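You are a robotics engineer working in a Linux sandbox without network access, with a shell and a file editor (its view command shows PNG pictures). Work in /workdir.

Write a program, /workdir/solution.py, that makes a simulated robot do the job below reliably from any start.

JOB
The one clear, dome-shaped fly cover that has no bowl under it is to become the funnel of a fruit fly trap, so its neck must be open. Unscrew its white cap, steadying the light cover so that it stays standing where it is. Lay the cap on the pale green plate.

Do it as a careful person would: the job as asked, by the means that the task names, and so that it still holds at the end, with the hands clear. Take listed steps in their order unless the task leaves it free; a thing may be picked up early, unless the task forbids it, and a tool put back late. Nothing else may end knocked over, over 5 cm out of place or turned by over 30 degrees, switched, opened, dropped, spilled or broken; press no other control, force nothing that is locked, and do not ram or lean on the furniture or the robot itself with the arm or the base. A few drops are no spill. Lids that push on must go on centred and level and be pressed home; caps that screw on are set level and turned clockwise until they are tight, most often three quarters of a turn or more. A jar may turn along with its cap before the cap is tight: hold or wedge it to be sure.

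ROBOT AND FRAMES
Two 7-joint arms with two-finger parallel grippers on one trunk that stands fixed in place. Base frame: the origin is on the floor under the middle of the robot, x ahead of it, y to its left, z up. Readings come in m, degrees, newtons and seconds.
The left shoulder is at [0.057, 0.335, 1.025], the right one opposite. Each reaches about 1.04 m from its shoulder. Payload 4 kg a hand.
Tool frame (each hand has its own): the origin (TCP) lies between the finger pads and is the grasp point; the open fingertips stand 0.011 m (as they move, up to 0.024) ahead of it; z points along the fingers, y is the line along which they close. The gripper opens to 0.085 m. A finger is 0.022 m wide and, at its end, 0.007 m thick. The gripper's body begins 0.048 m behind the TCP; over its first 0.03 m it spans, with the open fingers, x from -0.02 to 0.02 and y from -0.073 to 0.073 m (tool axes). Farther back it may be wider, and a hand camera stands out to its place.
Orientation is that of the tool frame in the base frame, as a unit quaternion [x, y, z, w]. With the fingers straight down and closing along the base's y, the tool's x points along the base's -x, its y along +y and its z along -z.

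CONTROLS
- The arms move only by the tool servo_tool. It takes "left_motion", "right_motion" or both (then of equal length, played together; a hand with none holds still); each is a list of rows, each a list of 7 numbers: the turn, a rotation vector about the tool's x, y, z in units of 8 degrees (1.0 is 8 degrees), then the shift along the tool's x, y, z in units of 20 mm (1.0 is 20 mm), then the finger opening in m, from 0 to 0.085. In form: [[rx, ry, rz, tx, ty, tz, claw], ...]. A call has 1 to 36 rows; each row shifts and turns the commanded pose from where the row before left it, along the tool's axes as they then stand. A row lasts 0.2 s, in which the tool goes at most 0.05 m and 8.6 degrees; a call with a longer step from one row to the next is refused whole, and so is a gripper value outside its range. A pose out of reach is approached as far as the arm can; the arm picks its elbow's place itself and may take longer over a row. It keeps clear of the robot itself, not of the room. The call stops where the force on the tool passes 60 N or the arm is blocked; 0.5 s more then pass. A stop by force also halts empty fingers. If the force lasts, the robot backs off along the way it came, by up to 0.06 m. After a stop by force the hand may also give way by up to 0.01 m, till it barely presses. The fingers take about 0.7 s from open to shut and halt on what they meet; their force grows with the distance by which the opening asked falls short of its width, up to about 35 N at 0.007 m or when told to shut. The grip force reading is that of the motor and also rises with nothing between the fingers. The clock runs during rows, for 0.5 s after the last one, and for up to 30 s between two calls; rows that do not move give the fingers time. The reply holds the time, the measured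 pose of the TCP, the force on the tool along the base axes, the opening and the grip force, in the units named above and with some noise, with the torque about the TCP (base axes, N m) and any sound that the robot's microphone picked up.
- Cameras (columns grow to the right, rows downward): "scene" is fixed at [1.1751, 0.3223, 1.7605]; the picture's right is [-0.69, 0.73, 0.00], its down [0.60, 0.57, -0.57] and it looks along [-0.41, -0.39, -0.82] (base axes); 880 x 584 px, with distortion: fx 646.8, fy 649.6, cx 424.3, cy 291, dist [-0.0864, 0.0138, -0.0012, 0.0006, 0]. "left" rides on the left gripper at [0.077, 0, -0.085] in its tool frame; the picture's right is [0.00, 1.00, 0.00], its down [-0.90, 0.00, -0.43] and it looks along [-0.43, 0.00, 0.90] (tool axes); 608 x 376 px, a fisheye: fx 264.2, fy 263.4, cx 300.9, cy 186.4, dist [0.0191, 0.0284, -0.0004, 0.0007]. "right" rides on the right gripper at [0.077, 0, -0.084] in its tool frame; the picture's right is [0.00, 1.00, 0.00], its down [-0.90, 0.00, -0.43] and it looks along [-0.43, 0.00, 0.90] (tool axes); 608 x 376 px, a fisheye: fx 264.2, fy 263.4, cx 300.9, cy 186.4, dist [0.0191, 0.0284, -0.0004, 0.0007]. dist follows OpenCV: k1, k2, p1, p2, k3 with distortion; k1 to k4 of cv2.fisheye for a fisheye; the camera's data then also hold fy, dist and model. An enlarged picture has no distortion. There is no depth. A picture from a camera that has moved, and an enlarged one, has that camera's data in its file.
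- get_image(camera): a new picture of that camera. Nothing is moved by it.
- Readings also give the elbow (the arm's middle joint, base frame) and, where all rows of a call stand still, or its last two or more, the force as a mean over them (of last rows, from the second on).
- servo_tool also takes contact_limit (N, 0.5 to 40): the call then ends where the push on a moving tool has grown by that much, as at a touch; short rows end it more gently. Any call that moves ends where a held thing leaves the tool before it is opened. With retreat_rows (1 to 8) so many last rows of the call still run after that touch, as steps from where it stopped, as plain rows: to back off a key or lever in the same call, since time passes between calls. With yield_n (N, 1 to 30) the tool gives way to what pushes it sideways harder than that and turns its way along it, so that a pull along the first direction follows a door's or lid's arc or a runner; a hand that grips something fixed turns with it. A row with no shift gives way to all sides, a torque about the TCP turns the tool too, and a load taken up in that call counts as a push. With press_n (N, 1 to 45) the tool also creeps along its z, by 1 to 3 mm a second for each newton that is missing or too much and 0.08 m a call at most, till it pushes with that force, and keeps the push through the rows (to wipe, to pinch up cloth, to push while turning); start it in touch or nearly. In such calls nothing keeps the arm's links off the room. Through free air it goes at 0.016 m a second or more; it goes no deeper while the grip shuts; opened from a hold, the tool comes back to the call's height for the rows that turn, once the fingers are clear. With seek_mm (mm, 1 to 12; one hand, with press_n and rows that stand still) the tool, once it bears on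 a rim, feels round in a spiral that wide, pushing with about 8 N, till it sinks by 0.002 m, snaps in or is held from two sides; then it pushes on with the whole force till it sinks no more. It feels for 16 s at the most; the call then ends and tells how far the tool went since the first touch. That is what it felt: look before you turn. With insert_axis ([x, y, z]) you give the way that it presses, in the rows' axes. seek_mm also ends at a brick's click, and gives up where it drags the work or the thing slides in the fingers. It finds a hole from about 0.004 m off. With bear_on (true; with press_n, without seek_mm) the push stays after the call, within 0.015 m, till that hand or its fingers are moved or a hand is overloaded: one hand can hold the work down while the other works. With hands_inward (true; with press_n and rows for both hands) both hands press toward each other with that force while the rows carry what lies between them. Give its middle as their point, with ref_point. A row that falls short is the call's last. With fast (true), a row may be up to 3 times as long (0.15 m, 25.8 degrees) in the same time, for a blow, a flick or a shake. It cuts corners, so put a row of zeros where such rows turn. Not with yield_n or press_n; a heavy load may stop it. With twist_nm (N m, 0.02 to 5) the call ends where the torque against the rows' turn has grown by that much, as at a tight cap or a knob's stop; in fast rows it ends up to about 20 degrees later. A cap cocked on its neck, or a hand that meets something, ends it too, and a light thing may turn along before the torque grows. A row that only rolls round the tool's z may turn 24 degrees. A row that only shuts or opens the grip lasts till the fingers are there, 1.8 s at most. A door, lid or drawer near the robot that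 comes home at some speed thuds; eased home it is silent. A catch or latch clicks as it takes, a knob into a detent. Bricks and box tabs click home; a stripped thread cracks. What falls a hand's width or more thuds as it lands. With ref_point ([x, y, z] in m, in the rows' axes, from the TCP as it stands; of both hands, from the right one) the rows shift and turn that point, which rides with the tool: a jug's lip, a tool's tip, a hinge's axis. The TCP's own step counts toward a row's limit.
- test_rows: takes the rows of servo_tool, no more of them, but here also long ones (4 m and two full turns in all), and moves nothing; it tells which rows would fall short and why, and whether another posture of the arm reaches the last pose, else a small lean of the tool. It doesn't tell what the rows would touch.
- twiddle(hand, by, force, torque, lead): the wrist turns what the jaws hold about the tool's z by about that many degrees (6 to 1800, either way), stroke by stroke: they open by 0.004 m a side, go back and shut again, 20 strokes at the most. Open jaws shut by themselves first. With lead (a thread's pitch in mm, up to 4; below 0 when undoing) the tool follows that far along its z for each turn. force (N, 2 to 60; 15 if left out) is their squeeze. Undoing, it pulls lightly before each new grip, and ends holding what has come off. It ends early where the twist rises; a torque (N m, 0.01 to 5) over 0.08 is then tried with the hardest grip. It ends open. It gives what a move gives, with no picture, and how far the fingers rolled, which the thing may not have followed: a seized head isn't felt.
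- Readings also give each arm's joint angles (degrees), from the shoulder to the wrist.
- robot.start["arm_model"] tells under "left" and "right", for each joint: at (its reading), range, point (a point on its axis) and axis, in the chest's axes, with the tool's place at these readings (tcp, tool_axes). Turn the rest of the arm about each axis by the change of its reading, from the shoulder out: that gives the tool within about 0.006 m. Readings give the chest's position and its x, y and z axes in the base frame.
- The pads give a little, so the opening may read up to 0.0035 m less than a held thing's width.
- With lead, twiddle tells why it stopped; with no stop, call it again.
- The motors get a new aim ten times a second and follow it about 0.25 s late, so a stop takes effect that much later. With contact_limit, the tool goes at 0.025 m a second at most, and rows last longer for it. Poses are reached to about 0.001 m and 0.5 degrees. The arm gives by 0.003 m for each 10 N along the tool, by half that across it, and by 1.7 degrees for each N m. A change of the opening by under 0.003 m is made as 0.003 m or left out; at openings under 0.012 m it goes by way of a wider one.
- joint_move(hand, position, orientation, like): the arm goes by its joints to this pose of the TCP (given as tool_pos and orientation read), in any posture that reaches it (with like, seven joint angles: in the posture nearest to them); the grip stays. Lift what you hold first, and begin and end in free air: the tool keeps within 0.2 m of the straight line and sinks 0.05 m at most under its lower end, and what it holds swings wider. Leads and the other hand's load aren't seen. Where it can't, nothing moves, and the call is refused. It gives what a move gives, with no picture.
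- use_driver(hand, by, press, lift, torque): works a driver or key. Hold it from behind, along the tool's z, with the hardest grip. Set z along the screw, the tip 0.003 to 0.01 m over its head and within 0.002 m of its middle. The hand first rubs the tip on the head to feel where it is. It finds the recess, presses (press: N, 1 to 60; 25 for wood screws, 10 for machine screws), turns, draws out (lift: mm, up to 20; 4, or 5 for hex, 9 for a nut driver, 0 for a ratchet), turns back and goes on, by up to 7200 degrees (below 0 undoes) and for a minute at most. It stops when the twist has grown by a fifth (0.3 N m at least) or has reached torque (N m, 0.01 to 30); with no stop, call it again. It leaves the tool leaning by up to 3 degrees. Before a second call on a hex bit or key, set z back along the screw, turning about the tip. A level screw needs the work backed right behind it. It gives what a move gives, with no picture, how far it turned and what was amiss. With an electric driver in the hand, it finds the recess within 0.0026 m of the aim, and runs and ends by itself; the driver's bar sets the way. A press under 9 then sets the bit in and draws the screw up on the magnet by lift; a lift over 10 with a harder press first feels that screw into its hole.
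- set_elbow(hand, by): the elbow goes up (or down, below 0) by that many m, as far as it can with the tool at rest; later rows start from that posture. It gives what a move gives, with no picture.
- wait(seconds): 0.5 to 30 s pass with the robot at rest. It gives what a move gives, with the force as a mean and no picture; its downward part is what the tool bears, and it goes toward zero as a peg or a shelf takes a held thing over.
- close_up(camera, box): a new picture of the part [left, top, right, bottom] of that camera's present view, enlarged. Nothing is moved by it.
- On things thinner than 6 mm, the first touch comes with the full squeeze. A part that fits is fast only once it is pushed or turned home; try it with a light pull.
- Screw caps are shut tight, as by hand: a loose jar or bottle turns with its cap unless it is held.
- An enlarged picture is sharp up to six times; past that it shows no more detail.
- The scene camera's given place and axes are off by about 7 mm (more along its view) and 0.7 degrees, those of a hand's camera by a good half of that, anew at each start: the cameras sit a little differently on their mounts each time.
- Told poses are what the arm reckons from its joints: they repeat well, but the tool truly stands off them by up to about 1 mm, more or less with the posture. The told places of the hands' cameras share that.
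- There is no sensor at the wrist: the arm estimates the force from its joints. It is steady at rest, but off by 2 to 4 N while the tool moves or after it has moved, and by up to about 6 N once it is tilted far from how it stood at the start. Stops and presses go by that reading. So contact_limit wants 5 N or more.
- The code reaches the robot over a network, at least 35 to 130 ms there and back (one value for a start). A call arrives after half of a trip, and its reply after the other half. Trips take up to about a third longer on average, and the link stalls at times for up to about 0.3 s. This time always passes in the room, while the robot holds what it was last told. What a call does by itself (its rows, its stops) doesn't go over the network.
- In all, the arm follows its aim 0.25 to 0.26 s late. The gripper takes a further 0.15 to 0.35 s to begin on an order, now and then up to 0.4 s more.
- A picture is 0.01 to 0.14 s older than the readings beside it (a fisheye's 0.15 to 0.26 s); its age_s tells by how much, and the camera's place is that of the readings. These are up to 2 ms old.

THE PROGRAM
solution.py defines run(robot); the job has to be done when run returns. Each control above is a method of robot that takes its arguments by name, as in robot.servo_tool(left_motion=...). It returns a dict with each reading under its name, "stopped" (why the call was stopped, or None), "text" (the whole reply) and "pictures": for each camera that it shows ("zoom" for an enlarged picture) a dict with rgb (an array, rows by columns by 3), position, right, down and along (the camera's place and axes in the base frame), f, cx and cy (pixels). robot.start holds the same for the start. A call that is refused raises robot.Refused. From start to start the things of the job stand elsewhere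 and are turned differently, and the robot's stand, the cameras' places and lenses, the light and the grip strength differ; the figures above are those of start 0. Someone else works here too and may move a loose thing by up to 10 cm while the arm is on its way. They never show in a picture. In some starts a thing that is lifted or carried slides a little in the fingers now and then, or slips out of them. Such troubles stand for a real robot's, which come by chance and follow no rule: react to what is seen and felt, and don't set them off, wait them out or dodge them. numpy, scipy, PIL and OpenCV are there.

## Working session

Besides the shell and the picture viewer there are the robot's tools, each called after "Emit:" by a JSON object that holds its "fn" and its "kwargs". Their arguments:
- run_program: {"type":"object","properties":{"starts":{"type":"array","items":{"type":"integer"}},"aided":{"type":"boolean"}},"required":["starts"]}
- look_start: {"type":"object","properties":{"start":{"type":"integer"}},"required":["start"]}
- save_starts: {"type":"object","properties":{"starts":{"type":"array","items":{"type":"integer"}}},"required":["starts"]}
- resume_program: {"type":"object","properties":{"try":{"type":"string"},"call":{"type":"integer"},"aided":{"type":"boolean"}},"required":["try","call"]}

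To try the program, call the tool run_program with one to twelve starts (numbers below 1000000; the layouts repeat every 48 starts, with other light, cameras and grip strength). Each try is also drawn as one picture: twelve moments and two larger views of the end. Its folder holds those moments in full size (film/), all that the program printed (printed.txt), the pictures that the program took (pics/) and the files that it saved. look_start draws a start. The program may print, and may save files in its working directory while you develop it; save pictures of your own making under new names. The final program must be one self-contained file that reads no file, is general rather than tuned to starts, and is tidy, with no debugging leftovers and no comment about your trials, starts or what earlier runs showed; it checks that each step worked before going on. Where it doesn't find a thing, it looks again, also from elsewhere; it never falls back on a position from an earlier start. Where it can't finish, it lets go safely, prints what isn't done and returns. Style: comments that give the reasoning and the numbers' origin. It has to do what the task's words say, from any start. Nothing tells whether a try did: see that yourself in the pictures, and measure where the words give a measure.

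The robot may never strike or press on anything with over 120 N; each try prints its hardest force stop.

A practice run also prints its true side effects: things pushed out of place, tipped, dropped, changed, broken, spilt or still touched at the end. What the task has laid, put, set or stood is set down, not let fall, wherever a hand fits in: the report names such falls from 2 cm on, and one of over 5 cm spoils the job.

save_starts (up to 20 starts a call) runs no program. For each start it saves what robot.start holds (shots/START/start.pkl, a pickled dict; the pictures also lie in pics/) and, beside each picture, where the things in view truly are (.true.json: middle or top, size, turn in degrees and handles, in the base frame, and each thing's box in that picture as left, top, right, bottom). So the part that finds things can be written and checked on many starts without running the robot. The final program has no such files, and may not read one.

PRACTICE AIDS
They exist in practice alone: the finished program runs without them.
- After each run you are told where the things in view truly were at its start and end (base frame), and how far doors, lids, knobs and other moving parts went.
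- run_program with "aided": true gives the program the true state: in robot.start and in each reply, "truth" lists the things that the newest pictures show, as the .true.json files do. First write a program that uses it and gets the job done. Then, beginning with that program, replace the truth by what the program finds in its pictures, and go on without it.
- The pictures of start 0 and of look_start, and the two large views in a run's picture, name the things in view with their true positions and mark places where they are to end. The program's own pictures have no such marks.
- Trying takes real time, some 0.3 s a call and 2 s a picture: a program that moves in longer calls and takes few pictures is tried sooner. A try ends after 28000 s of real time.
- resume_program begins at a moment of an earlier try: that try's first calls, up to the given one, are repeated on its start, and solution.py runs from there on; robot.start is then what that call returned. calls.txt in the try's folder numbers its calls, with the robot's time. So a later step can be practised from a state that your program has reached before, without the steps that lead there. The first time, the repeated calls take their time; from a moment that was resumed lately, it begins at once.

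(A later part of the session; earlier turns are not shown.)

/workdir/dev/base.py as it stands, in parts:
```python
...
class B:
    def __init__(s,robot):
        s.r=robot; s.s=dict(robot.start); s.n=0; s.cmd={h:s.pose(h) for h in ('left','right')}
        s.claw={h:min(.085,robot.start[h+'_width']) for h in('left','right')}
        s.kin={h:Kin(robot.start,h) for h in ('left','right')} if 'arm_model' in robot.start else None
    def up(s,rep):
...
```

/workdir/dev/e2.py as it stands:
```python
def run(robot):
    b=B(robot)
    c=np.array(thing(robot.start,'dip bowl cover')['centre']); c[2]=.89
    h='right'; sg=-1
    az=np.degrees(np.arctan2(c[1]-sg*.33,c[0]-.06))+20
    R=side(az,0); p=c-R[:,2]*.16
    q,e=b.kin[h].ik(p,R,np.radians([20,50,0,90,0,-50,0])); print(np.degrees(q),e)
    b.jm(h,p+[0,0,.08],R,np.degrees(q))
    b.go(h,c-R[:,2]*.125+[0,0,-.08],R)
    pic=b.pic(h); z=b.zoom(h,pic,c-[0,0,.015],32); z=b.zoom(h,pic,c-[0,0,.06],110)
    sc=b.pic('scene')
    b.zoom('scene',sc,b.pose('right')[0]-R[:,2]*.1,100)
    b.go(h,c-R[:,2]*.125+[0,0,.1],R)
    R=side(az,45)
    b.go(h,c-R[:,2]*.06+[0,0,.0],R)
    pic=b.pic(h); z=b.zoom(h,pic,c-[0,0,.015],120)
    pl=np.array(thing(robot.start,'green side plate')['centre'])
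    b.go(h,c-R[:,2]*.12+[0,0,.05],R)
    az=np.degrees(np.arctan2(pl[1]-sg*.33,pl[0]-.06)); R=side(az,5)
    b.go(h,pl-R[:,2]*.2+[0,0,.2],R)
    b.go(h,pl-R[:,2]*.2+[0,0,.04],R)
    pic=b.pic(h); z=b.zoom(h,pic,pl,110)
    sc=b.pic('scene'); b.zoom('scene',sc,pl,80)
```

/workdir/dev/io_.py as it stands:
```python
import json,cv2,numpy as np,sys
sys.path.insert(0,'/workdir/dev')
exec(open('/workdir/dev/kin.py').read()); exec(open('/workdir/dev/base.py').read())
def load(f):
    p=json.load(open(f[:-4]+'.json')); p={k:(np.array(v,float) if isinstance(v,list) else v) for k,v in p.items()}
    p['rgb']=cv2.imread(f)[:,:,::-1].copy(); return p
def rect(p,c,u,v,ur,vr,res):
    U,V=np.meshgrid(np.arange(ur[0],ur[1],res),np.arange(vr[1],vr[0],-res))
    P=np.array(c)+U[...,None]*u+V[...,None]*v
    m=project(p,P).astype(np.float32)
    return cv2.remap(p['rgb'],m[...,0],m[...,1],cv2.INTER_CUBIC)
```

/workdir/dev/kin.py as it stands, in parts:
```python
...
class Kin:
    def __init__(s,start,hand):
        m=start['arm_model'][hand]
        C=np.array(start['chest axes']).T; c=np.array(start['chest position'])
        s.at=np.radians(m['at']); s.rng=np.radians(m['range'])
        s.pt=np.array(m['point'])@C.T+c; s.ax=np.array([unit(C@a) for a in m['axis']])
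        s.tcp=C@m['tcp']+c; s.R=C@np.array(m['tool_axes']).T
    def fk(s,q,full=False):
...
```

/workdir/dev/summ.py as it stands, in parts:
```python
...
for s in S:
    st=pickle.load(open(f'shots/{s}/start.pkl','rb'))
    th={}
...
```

View /workdir/dev/v.jpg

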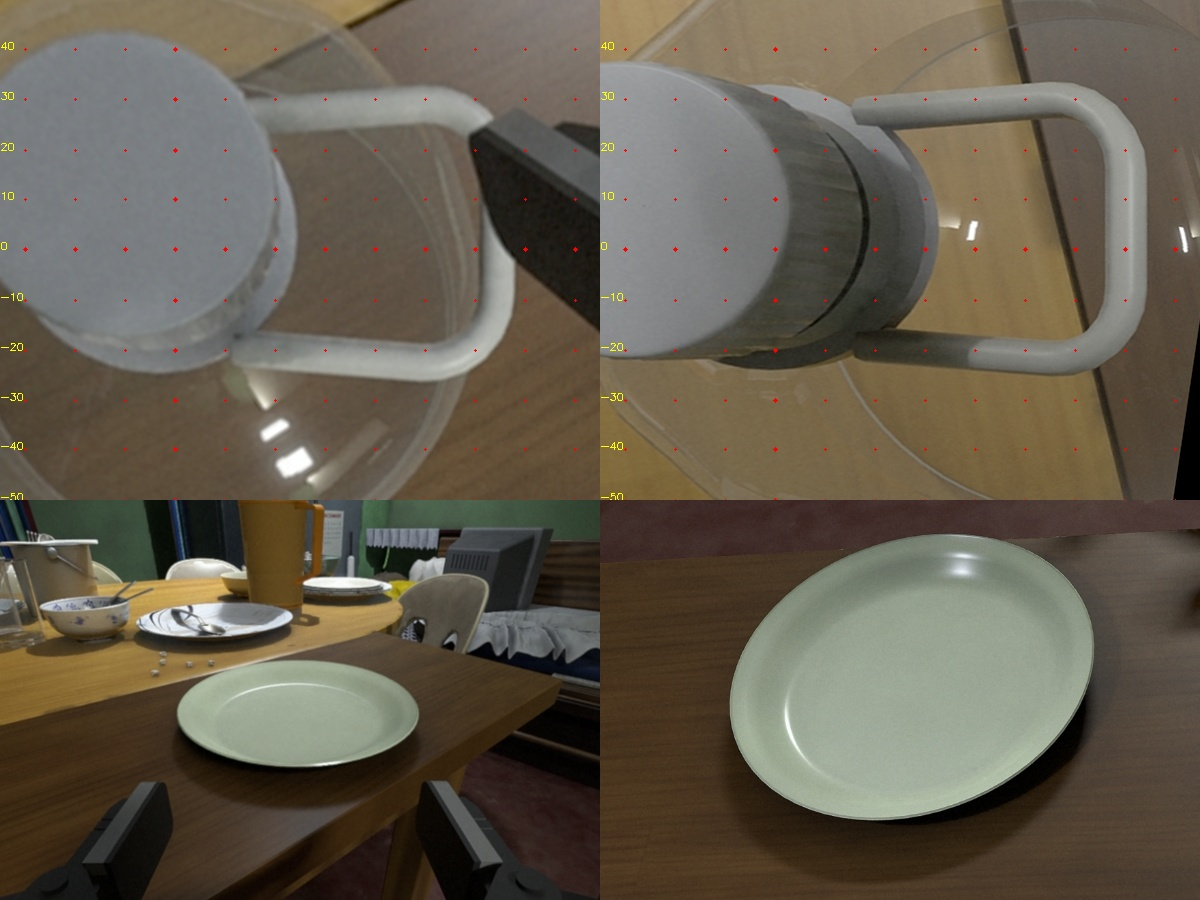

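```bash
cd /workdir; mkdir -p src; cat > src/a_head.py <<'E'
"""Unscrew the cap of the empty fly cover and lay it on the pale green plate.

The cover stands too far off for a grip from straight above, and it is so light
that it creeps away from a finger that presses on its dome. So one hand pinches
its carrying loop while the other turns the cap from the side, stroke by stroke.
The right hand then takes the loose cap with a grip that suits the far plate.

Lengths are in m, angles in degrees. A pose is (TCP position, matrix whose
columns are the tool's axes), both in the base frame.
"""
from types import SimpleNamespace

import cv2
import numpy as np
from scipy import ndimage
from scipy.optimize import least_squares
from scipy.spatial.distance import cdist
from scipy.spatial.transform import Rotation

# Shapes of the things, measured in rectified pictures. Heights on the cover
# count from the top of its shut cap.
CAP_R, CAP_H = 0.025, 0.017
COVER_H = 0.150
COVER_OUTLINE = np.array([(0, 0), (CAP_R, 0), (CAP_R, -0.029), (0.0275, -0.029),
                          (0.0275, -0.036), (0.046, -0.051), (0.063, -0.062),
                          (0.071, -0.074), (0.077, -0.100), (0.077, -COVER_H)])
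# The loop is a U of 7 mm tube in a plane that rises outward. Half of its middle
# line, as (outward, sideways):
LOOP_HALF = np.array([(0.020, 0.0238), (0.053, 0.0255), (0.059, 0.0245),
                      (0.0636, 0.021), (0.067, 0.016), (0.068, 0.010), (0.068, 0)])
LOOP_R, LOOP_Z, LOOP_SLOPE = 0.0036, -0.0335, 0.135
PLATE_R, PLATE_H = 0.101, 0.022
WELL_R, WELL_H = 0.072, 0.005       # the plate's flat middle
# The thread: the cap rises 3 mm in the three quarters of a turn that free it.
THREAD_TURN, THREAD_RISE = 270, 0.003

HANDS = ("left", "right")
SIDE = {"left": 1, "right": -1}     # sign of y on that hand's side
UP = np.array([0.0, 0.0, 1.0])
# Openings: 6 mm of play on each side of the cap and of the loop's tube.
CAP_OPEN, LOOP_OPEN = 0.062, 0.020
CAP_SHUT = 0.035                    # over 7 mm short of the cap: the full squeeze


class Trouble(Exception):
    """A step did not work; the text tells what was seen or felt."""


# ---------------------------------------------------------------- geometry

def unit(v):
    return np.asarray(v, float) / np.linalg.norm(v)


def heading(azimuth):
    a = np.radians(azimuth)
    return np.stack([np.cos(a), np.sin(a), np.zeros_like(a)], -1)


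def azimuth_of(v):
    return np.degrees(np.arctan2(v[1], v[0]))


def wrapped(angle):
    return (angle + 180) % 360 - 180


def turn(axis, angle):
    return Rotation.from_rotvec(np.radians(angle) * np.asarray(axis, float)).as_matrix()


def facing(azimuth, dip, roll=0):
    """Tool axes: fingers toward the azimuth and dipping; unrolled, the camera is on top."""
    z = np.cos(np.radians(dip)) * heading(azimuth) - np.sin(np.radians(dip)) * UP
    y = heading(azimuth - 90)
    return np.column_stack([np.cross(y, z), y, z]) @ turn(UP, roll)


def backed(pose, back=0.0, up=0.0):
    return pose[0] - back * pose[1][:, 2] + up * UP, pose[1]


def loop_points(top, yaw, flat):
    """Points (outward, sideways) of the loop's plane, in the base frame."""
    flat = np.asarray(flat)
    return (top + LOOP_Z * UP + flat[..., :1] * (heading(yaw) + LOOP_SLOPE * UP)
            + flat[..., 1:] * heading(yaw + 90))


def loop_line(count):
    """Evenly spaced (outward, sideways) points along the whole loop."""
    line = np.vstack([LOOP_HALF, LOOP_HALF[-2::-1] * (1, -1)])
    s = np.r_[0, np.cumsum(np.linalg.norm(np.diff(line, axis=0), axis=1))]
    at = np.linspace(0, s[-1], count)
    return np.column_stack([np.interp(at, s, line[:, 0]), np.interp(at, s, line[:, 1])])


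def fingertip(opening):
    """How far the tips stand ahead of the TCP: they swing on links of 57 mm."""
    return np.sqrt(0.0572 ** 2 - (opening / 2 - 0.0055) ** 2) - 0.033


def hand_shape(opening):
    """Balls (x, y, z, radius) in the tool frame that fill the hand's pictured outline."""
    h, tip = opening / 2, fingertip(opening)
    paired = [  # (one end, other end, radius), mirrored in x and in y
        ((0.0075, h + 0.0035, tip - 0.003), (0.0075, h + 0.0035, tip - 0.038), 0.004),  # pad
        ((0, h + 0.008, tip - 0.011), (0, h + 0.008, tip - 0.042), 0.006),              # finger
        ((0.007, h + 0.023, tip - 0.050), (0.007, 0.057 + h / 5, -0.066 - h / 2), 0.008),  # links
        ((0.012, h + 0.0065, tip - 0.045), (0.012, 0.013, -0.080), 0.008),
        ((0, 0, -0.070), (0, 0.024, -0.085), 0.022)]                                    # palm
    single = [((0, 0, -0.128), (0, 0, -0.310), 0.046),                # wrist
              ((-0.042, 0, -0.097), (-0.042, 0, -0.110), 0.021),      # box under the wrist
              ((0.055, 0, -0.115), (0.082, 0, -0.100), 0.021),        # camera
              ((0.057, -0.03, -0.153), (0.057, 0.03, -0.153), 0.026)]  # housing behind it
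    balls = []
    for parts, mirrors in ((paired, [(1, 1), (1, -1), (-1, 1), (-1, -1)]), (single, [(1, 1)])):
        for a, b, radius in parts:
            count = int(np.linalg.norm(np.subtract(a, b)) / (1.3 * radius)) + 2
            balls += [(x * mx, y * my, z, radius)
                      for x, y, z in np.linspace(a, b, count) for mx, my in mirrors]
    return np.unique(np.round(balls, 5) + 0.0, axis=0)


def placed(shape, pose):
    return np.column_stack([shape[:, :3] @ pose[1].T + pose[0], shape[:, 3]])


def gap(a, b):
    return (cdist(a[:, :3], b[:, :3]) - a[:, 3:] - b[:, 3]).min()


def gap_to_dome(balls, top):
    """Least distance from the balls to a cover's body and cap (its loop is left out)."""
    d = balls[:, :3] - top
    rz = np.column_stack([np.hypot(d[:, 0], d[:, 1]), d[:, 2]])
    a, ab = COVER_OUTLINE[:-1], np.diff(COVER_OUTLINE, axis=0)
    t = np.clip(((rz[:, None] - a) * ab).sum(-1) / (ab ** 2).sum(-1), 0, 1)
    distance = np.linalg.norm(rz[:, None] - a - t[..., None] * ab, axis=-1).min(1)
    inside = (rz[:, 1] < 0) & (rz[:, 0] < np.interp(-rz[:, 1], -COVER_OUTLINE[1:, 1], COVER_OUTLINE[1:, 0]))
    return (np.where(inside, -distance, distance) - balls[:, 3]).min()


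class Arm:
    """One arm's kinematics, from the model that the robot gives at the start."""

    def __init__(self, start, hand):
        model = start["arm_model"][hand]
        chest, origin = np.array(start["chest axes"]).T, np.array(start["chest position"])
        self.at, self.range = np.array(model["at"]), np.array(model["range"])
        self.points = np.array(model["point"]) @ chest.T + origin
        self.axes = [unit(chest @ axis) for axis in model["axis"]]
        self.tool = chest @ model["tcp"] + origin, chest @ np.array(model["tool_axes"]).T
        self.shoulder = np.r_[self.points[0, :2], self.points[1, 2]]
        joints = [self.shoulder, self.points[3], self.points[5], self.tool[0]]
        self.upper, self.fore, self.wrist = np.linalg.norm(np.diff(joints, axis=0), axis=1)

    def forward(self, angles):
        p, axes = self.tool
        for i in reversed(range(7)):
            r = turn(self.axes[i], angles[i] - self.at[i])
            p, axes = self.points[i] + r @ (p - self.points[i]), r @ axes
        return p, axes

    def posture(self, pose):
        """Joint angles for a pose, with the elbow up and the rolling joints far from their ends."""
        def misfit(q):
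            p, axes = self.forward(q)
            twist = Rotation.from_matrix(axes @ pose[1].T).as_rotvec()
            return np.r_[p - pose[0], 0.2 * twist, 1e-5 * q[[2, 4, 6]] * (3, 1, 1)]
        fits = [least_squares(misfit, [10, 50, 0, 70, 0, bend, 0], bounds=self.range.T, x_scale=50)
                for bend in (-40, 40)]
        return min(fits, key=lambda fit: fit.cost).x

    def slack(self, pose):
        """How much farther the arm could stretch; -1 where the wrist would bend near its end."""
        to_wrist = pose[0] - self.wrist * pose[1][:, 2] - self.shoulder
        d = np.linalg.norm(to_wrist)
        cos = np.clip((d * d + self.fore ** 2 - self.upper ** 2) / (2 * d * self.fore), -1, 1)
        forearm = turn(unit(np.cross(UP, to_wrist)), np.degrees(np.arccos(cos))) @ to_wrist / d
        if forearm @ pose[1][:, 2] < np.cos(np.radians(self.range[5, 1] - 12)):
            return -1.0
        return self.upper + self.fore - d

    def bearing(self, point):
        return azimuth_of(point - self.shoulder)


E
cat > src/c_plan.py <<'E'
# ---------------------------------------------------------------- planning

def loop_grip(top, yaw, spot, azimuth, flip):
    """The pads lie in the loop's plane (else they tilt the cover), the tube 12 mm inside the tips."""
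    normal = unit(UP - LOOP_SLOPE * heading(yaw))
    z = unit(heading(azimuth) - (heading(azimuth) @ normal) / normal[2] * UP)
    y = flip * normal
    return loop_points(top, yaw, spot) - 0.012 * z, np.column_stack([np.cross(y, z), y, z])


def cap_grip(top, azimuth, dip, ahead=0.0):
    """Pose that takes the cap by its sides, with its axis so far ahead of the TCP.

    Where a pad (22 mm wide) crosses the cap's axis it ends 2.5 mm over the cap's
    lower edge, so that it never grips the fixed ring below.
    """
    axes, a = facing(azimuth, dip), np.radians(dip)
    down = min(0.011 / np.cos(a), (fingertip(2 * CAP_R) - ahead) / max(np.sin(a), 1e-3))
    return top + (down - CAP_H + 0.0025) * UP - ahead * axes[:, 2], axes


def longest_run(flags):
    labels, count = ndimage.label(flags)
    if not count:
        return np.array([], int)
    return np.flatnonzero(labels == 1 + np.argmax(np.bincount(labels)[1:]))


def loop_grips(arm, hand, top, yaw, others):
    """All grips on the loop that are in reach and clear of the covers, best first."""
    shape, found = hand_shape(LOOP_OPEN), []
    spots = [(u, s * v) for u, v in ((0.054, 0.0254), (0.0636, 0.021), (0.068, 0.008)) for s in (1, -1)]
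    for swing in range(-20, 71, 5):     # outward from the line from the shoulder
        azimuth = arm.bearing(top) - SIDE[hand] * swing
        for spot in spots:
            # The camera goes on the hand's own side, away from the other hand.
            pose = loop_grip(top, yaw, spot, azimuth, -SIDE[hand])
            slack = arm.slack(pose)
            if slack < 0.003:
                continue
            way_in = np.vstack([placed(shape, backed(pose, back)) for back in (0, 0.02, 0.05)])
            room = gap_to_dome(way_in, top)
            if room > 0.002 and all(gap_to_dome(way_in, other) > 0.05 for other in others):
                # A wide swing takes the wrist toward the rest of the laid table.
                merit = (4000 * min(room, 0.007) + 1000 * min(slack, 0.012)
                         - 0.6 * max(swing - 35, 0) + 500 * np.hypot(*spot))
                found.append(SimpleNamespace(merit=merit, spot=spot, azimuth=azimuth,
                                             balls=placed(shape, pose)))
    return sorted(found, key=lambda grip: -grip.merit)


def plan_hands(arms, top, yaw, others):
    """Choose who holds the loop and how, and the turning hand's dip and stroke; None if no way."""
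    shape, best = hand_shape(CAP_OPEN), None
    for holder, turner in (HANDS, HANDS[::-1]):
        arm = arms[turner]
        azimuths = arm.bearing(top) + np.arange(-48, 49, 4)
        styles = {}
        for dip, ahead in ((60, 0), (50, 0), (42, 0), (35, 0), (30, 0.006), (25, 0.01), (20, 0.01)):
            poses = [cap_grip(top, azimuth, dip, ahead) for azimuth in azimuths]
            styles[dip, ahead] = [placed(shape, p) if arm.slack(p) > 0.004 else None for p in poses]
        for grip in loop_grips(arms[holder], holder, top, yaw, others)[:25]:
            for (dip, ahead), sweep in styles.items():
                gaps = np.array([-1 if balls is None else gap(balls, grip.balls) for balls in sweep])
                run = longest_run(gaps > 0.006)
                while len(run) > 16:    # 60 degrees do; drop the end that is tighter or farther out
                    ends = [min(gaps[i], 0.02) - 1e-4 * abs(i - len(gaps) // 2) for i in run[[0, -1]]]
                    run = run[1:] if ends[0] < ends[1] else run[:-1]
                if len(run) < 5:
                    continue
                first, last = azimuths[run[[0, -1]]]
                merit = (grip.merit + min(last - first, 40) + 0.2 * (last - first)
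                         + 1500 * min(gaps[run].min(), 0.015) + 0.1 * dip)
                if best is None or merit > best.merit:
                    best = SimpleNamespace(merit=merit, holder=holder, turner=turner, spot=grip.spot,
                                           azimuth=grip.azimuth, dip=dip, ahead=ahead,
                                           first=first, last=last)
    return best


E
cat > dev/tplan.py <<'E'
import pickle,json,time,sys
exec(open('src/a_head.py').read()+open('src/c_plan.py').read())
def truth(s):
    th={}
    for c in ('left','right','scene'):
        for t in json.load(open(f'shots/{s}/pics/000_{c}.true.json'))['things']: th[t['name']]=t
    return th
st=pickle.load(open('shots/0/start.pkl','rb')); arms={h:Arm(st,h) for h in HANDS}
print(len(hand_shape(.02)),arms['left'].upper,arms['left'].fore,arms['left'].wrist,arms['right'].upper,arms['right'].fore,arms['right'].wrist)
def show(s,top,yaw):
    t=time.time(); p=plan_hands(arms,top,yaw,[])
    if p is None: print(s,top,yaw,'NONE'); return
    g=loop_grip(top,yaw,p.spot,p.azimuth,-SIDE[p.holder]); B=placed(hand_shape(LOOP_OPEN),g)
    gg=min(gap(B,placed(hand_shape(CAP_OPEN),cap_grip(top,a,p.dip,p.ahead))) for a in np.linspace(p.first,p.last,20))
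    print(s,top[:2],yaw,'S',p.holder[0],p.spot,'az %.0f swing %.0f room %.1f slack %.0f'%(p.azimuth,(arms[p.holder].bearing(top)-p.azimuth)*SIDE[p.holder],1e3*gap_to_dome(B,top),1e3*arms[p.holder].slack(g)),'| U dip',p.dip,p.ahead,'%.0f..%.0f (%.0f) gap %.0f'%(p.first,p.last,p.last-p.first,gg*1e3),'%.1fs'%(time.time()-t))
if __name__=='__main__':
  for s in range(48):
    t=truth(s)['dip bowl cover']; show(s,np.r_[t['centre'][:2],.9],t['yaw'])
E
python3 dev/tplan.py
```

```text
110 0.42088551520594947 0.3144222091201319 0.30950012924070464 0.4208533518818449 0.31439668540910537 0.3095002746364327
0 [0.936 0.078] -148.0 S r (0.068, -0.008) az 60 swing 35 room 12.8 slack 64 | U dip 42 0 -44..12 (56) gap 9 0.7s
1 [ 0.96  -0.116] 37.0 S l (0.0636, 0.021) az -36 swing 10 room 3.0 slack 8 | U dip 25 0.01 -7..53 (60) gap 10 0.2s
2 [ 0.869 -0.097] 145.0 S l (0.068, 0.008) az -8 swing -20 room 13.2 slack 167 | U dip 60 0 -16..44 (60) gap 18 1.0s
3 [0.771 0.125] -86.0 S r (0.068, 0.008) az 28 swing -5 room 14.1 slack 218 | U dip 60 0 -64..-4 (60) gap 15 1.0s
4 [ 0.793 -0.039] 17.0 S l (0.0636, 0.021) az -67 swing 40 room 8.8 slack 56 | U dip 60 0 -6..54 (60) gap 21 0.5s
5 [0.79  0.052] -109.0 S l (0.068, -0.008) az -1 swing -20 room 13.6 slack 211 | U dip 60 0 4..64 (60) gap 19 1.3s
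6 [ 0.855 -0.044] -37.0 S r (0.068, -0.008) az 55 swing 35 room 9.4 slack 59 | U dip 50 0 -57..3 (60) gap 17 0.6s
7 [ 0.847 -0.113] 161.0 S l (0.068, 0.008) az -9 swing -20 room 14.3 slack 171 | U dip 60 0 -17..43 (60) gap 23 1.1s
8 [0.81  0.117] 166.0 S r (0.068, 0.008) az 11 swing -20 room 13.3 slack 183 | U dip 60 0 -48..12 (60) gap 26 1.2s
9 [0.727 0.18 ] -120.0 S l (0.068, 0.008) az 7 swing -20 room 13.2 slack 307 | U dip 60 0 9..69 (60) gap 18 1.2s
10 [ 0.699 -0.032] 139.0 S l (0.068, 0.008) az -10 swing -20 room 13.0 slack 338 | U dip 60 0 -23..37 (60) gap 19 1.3s
11 [0.715 0.154] -58.0 S r (0.068, -0.008) az 36 swing -0 room 10.9 slack 229 | U dip 60 0 -63..-3 (60) gap 17 0.7s
12 [0.822 0.074] 88.0 S r (0.0636, 0.021) az 8 swing -20 room 6.8 slack 115 | U dip 60 0 -67..-7 (60) gap 17 0.8s
13 [0.745 0.002] -71.0 S r (0.068, -0.008) az 21 swing -5 room 9.4 slack 284 | U dip 60 0 -74..-14 (60) gap 15 0.8s
14 [ 0.96  -0.117  0.9  ] 16.0 NONE
15 [0.872 0.012] -141.0 S r (0.068, -0.008) az 33 swing 10 room 14.3 slack 220 | U dip 50 0 -45..15 (60) gap 13 1.1s
16 [ 0.928 -0.033] -139.0 S r (0.068, 0.008) az 44 swing 25 room 14.3 slack 133 | U dip 25 0.01 -59..-19 (40) gap 8 0.7s
17 [ 0.96  -0.013] -92.0 S r (0.068, 0.008) az 44 swing 25 room 12.8 slack 48 | U dip 25 0.01 -49..7 (56) gap 10 0.5s
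18 [0.758 0.204] 78.0 S l (0.068, -0.008) az -30 swing 20 room 12.1 slack 262 | U dip 50 0 9..69 (60) gap 15 0.7s
19 [0.799 0.065] -65.0 S r (0.068, -0.008) az 28 swing -0 room 10.1 slack 205 | U dip 60 0 -68..-8 (60) gap 16 0.7s
20 [ 0.798 -0.007] 83.0 S l (0.068, -0.008) az -25 swing 0 room 11.7 slack 234 | U dip 60 0 12..72 (60) gap 15 0.8s
21 [ 0.839 -0.045] 166.0 S l (0.068, 0.008) az -6 swing -20 room 14.3 slack 207 | U dip 60 0 -12..48 (60) gap 23 1.1s
22 [ 0.828 -0.121] -175.0 S l (0.068, 0.008) az -10 swing -20 room 13.2 slack 163 | U dip 60 0 -17..43 (60) gap 25 1.1s
23 [0.711 0.148] 7.0 S l (0.0636, 0.021) az -76 swing 60 room 8.2 slack 66 | U dip 60 0 4..64 (60) gap 20 0.6s
24 [0.732 0.075] -73.0 S r (0.068, 0.008) az 31 swing -0 room 9.8 slack 255 | U dip 60 0 -69..-9 (60) gap 16 0.4s
25 [0.765 0.051] -72.0 S r (0.068, -0.008) az 23 swing -5 room 11.4 slack 251 | U dip 60 0 -70..-10 (60) gap 15 0.4s
26 [ 0.936 -0.094] 62.0 S l (0.068, -0.008) az -46 swing 20 room 11.9 slack 17 | U dip 30 0.006 -5..55 (60) gap 18 0.3s
27 [0.687 0.034] 96.0 S l (0.068, -0.008) az -15 swing -10 room 13.7 slack 362 | U dip 60 0 18..78 (60) gap 15 0.5s
28 [0.744 0.095] 100.0 S l (0.068, -0.008) az -14 swing -5 room 14.0 slack 334 | U dip 60 0 20..80 (60) gap 15 0.5s
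29 [0.684 0.127] -21.0 S r (0.068, -0.008) az 71 swing 35 room 9.6 slack 124 | U dip 60 0 -50..10 (60) gap 21 0.5s
30 [0.976 0.113] -61.0 S r (0.068, -0.008) az 31 swing 5 room 9.4 slack 20 | U dip 20 0.01 -49..3 (52) gap 10 0.3s
31 [0.798 0.007] 6.0 S l (0.0636, 0.021) az -74 swing 50 room 6.6 slack 9 | U dip 60 0 -3..57 (60) gap 20 0.3s
32 [ 0.793 -0.02 ] -29.0 S r (0.0636, -0.021) az 53 swing 30 room 7.8 slack 130 | U dip 60 0 -66..-6 (60) gap 20 0.6s
33 [0.813 0.005] -47.0 S r (0.068, -0.008) az 44 swing 20 room 8.9 slack 151 | U dip 60 0 -63..-3 (60) gap 17 0.6s
34 [0.788 0.071] -74.0 S r (0.068, 0.008) az 34 swing 5 room 11.9 slack 205 | U dip 60 0 -68..-8 (60) gap 17 0.6s
35 [0.953 0.054] -130.0 S r (0.068, -0.008) az 38 swing 15 room 14.2 slack 117 | U dip 42 0 -37..3 (40) gap 9 0.6s
36 [0.747 0.145] 85.0 S l (0.068, -0.008) az -30 swing 15 room 13.9 slack 290 | U dip 60 0 7..67 (60) gap 15 0.7s
37 [0.875 0.092 0.9  ] 3.0 NONE
38 [0.658 0.1  ] -41.0 S r (0.068, -0.008) az 51 swing 15 room 9.4 slack 253 | U dip 60 0 -69..-9 (60) gap 20 0.8s
39 [0.803 0.083] -142.0 S r (0.068, 0.008) az 9 swing -20 room 12.8 slack 230 | U dip 60 0 -30..30 (60) gap 16 1.1s
40 [0.76  0.066] -32.0 S r (0.068, -0.008) az 59 swing 30 room 9.2 slack 122 | U dip 60 0 -61..-1 (60) gap 20 0.4s
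41 [ 0.822 -0.059] 26.0 S l (0.068, 0.008) az -62 swing 35 room 7.3 slack 46 | U dip 60 0 8..68 (60) gap 20 0.3s
42 [0.733 0.098] -129.0 S l (0.068, 0.008) az 1 swing -20 room 13.0 slack 286 | U dip 60 0 0..60 (60) gap 18 0.7s
43 [0.784 0.11 ] -128.0 S r (0.068, -0.008) az 11 swing -20 room 12.8 slack 232 | U dip 60 0 -29..31 (60) gap 17 0.7s
44 [0.804 0.08 ] 11.0 S l (0.0636, 0.021) az -69 swing 50 room 6.5 slack 27 | U dip 50 0 5..65 (60) gap 20 0.2s
45 [0.775 0.068] 23.0 S l (0.0636, 0.021) az -60 swing 40 room 8.5 slack 107 | U dip 60 0 1..61 (60) gap 21 0.3s
46 [0.767 0.121] -40.0 S r (0.068, -0.008) az 48 swing 15 room 7.0 slack 154 | U dip 60 0 -64..-4 (60) gap 17 0.4s
47 [ 0.794 -0.097] -88.0 S r (0.068, 0.008) az 23 swing 5 room 13.4 slack 266 | U dip 30 0.006 -78..-18 (60) gap 18 0.4s
```

```bash
cd /workdir; cat > dev/tplan2.py <<'E'
from tplan import *
def feas(top,yaw,depth,opening,room0,tilts):
    shape=hand_shape(opening); best=None
    for hand in HANDS:
        arm=arms[hand]
        for swing in np.arange(0,71,2.5):
            az=arm.bearing(top)-SIDE[hand]*swing
            for u,v in ((0.046,.025),(0.054,0.0254),(0.059,.0245),(0.0636,0.021),(0.068,0.008)):
                p,R=loop_grip(top,yaw,(u,v*SIDE[hand]),az,-SIDE[hand]); p=p+(.012-depth)*R[:,2]
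                if arm.slack((p,R))<.002: continue
                r=gap_to_dome(np.vstack([placed(shape,backed((p,R),b)) for b in (0,.02,.05)]),top)
                if r>room0: return True
    return False
for xy in ((.96,-.117),(.875,.092),(.8,0),(.85,0),(.9,0),(.95,0),(.976,.113),(1.0,0),(1.02,-.1)):
    top=np.r_[xy,.9]
    for depth,op in ((.012,.02),(.017,.017)):
        print(xy,depth,op,''.join('+' if feas(top,y,depth,op,.002,0) else '.' for y in range(-70,71,5)),'(-70..70 by 5)')
E
python3 dev/tplan2.py
```

```text
110 0.42088551520594947 0.3144222091201319 0.30950012924070464 0.4208533518818449 0.31439668540910537 0.3095002746364327
(0.96, -0.117) 0.012 0.02 +++++++++............++++++++ (-70..70 by 5)
(0.96, -0.117) 0.017 0.017 ++++++++++..........+++++++++ (-70..70 by 5)
(0.875, 0.092) 0.012 0.02 ++++++++++++.....++++++++++++ (-70..70 by 5)
(0.875, 0.092) 0.017 0.017 +++++++++++++...+++++++++++++ (-70..70 by 5)
(0.8, 0) 0.012 0.02 +++++++++++++++++++++++++++++ (-70..70 by 5)
(0.8, 0) 0.017 0.017 +++++++++++++++++++++++++++++ (-70..70 by 5)
(0.85, 0) 0.012 0.02 +++++++++++++...+++++++++++++ (-70..70 by 5)
(0.85, 0) 0.017 0.017 ++++++++++++++.++++++++++++++ (-70..70 by 5)
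(0.9, 0) 0.012 0.02 +++++++++++.......+++++++++++ (-70..70 by 5)
(0.9, 0) 0.017 0.017 ++++++++++++.....++++++++++++ (-70..70 by 5)
(0.95, 0) 0.012 0.02 +++++++++...........+++++++++ (-70..70 by 5)
(0.95, 0) 0.017 0.017 ++++++++++.........++++++++++ (-70..70 by 5)
(0.976, 0.113) 0.012 0.02 +++++++..............++++++++ (-70..70 by 5)
(0.976, 0.113) 0.017 0.017 ++++++++............+++++++++ (-70..70 by 5)
(1.0, 0) 0.012 0.02 +++++++...............+++++++ (-70..70 by 5)
(1.0, 0) 0.017 0.017 ++++++++.............++++++++ (-70..70 by 5)
(1.02, -0.1) 0.012 0.02 ++++++....................+++ (-70..70 by 5)
(1.02, -0.1) 0.017 0.017 +++++++..................++++ (-70..70 by 5)
```

```bash
cd /workdir; cat > dev/col.py <<'E'
from io_ import *
def truth(s):
    th={}
    for c in ('left','right','scene'):
        for t in json.load(open(f'shots/{s}/pics/000_{c}.true.json'))['things']: th[t['name']]=t
    return th
rows=[];tiles=[]
for s in range(48):
    p=pickle.load(open(f'shots/{s}/start.pkl','rb'))['pictures']['scene']; th=truth(s)
    c=np.r_[th['dip bowl cover']['centre'][:2],.9]; pl=np.r_[th['green side plate']['centre'][:2],.76]
    X,Y=np.array([1.,0,0]),np.array([0,1.,0]); r=[]
    for q,h in ((c,.01),(pl,.05),(c-[0,0,.14],.04)):
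        m=np.median(rect(p,q,X,Y,(-h,h),(-h,h),.002).reshape(-1,3),0)+4.; r+=[m[1],np.log(m[0]/m[1]),np.log(m[2]/m[1])]
    rows.append(r)
    t=rect(p,c,X,Y,(-.16,.16),(-.16,.16),.0016)[:200,:200].copy(); t=(255*(t/255)**.7).astype(np.uint8); cv2.putText(t,str(s),(2,12),0,.4,(255,255,0)); tiles.append(t)
rows=np.array(rows); print('cap G,r,b | plate | under'); print(np.round(np.percentile(rows,[0,5,25,50,75,95,100],axis=0),2))
d=rows[:,4:6]-rows[:,1:3]; print(np.round(np.percentile(d,[0,5,50,95,100],axis=0),2).T)
cv2.imwrite('dev/v.jpg',np.vstack([np.hstack(tiles[i:i+8]) for i in range(0,48,8)])[:,:,::-1])
E
python3 dev/col.py
```

```text
cap G,r,b | plate | under
[[ 84.    -0.08  -0.04 145.    -0.12  -0.18  34.     0.07  -0.56]
 [ 94.7   -0.06  -0.03 158.05  -0.09  -0.17  38.35   0.09  -0.47]
 [133.75  -0.03  -0.01 176.    -0.06  -0.15  47.75   0.16  -0.41]
 [149.    -0.02   0.01 187.    -0.05  -0.13  54.     0.24  -0.33]
 [165.88   0.01   0.03 197.25  -0.02  -0.11  64.     0.27  -0.22]
 [189.55   0.03   0.05 216.65  -0.01  -0.09  99.3    0.3   -0.1 ]
 [224.5    0.08   0.07 252.     0.04  -0.08 141.     0.38  -0.08]]
[[-0.09 -0.04 -0.03 -0.02 -0.02]
 [-0.16 -0.16 -0.15 -0.11 -0.08]]
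```

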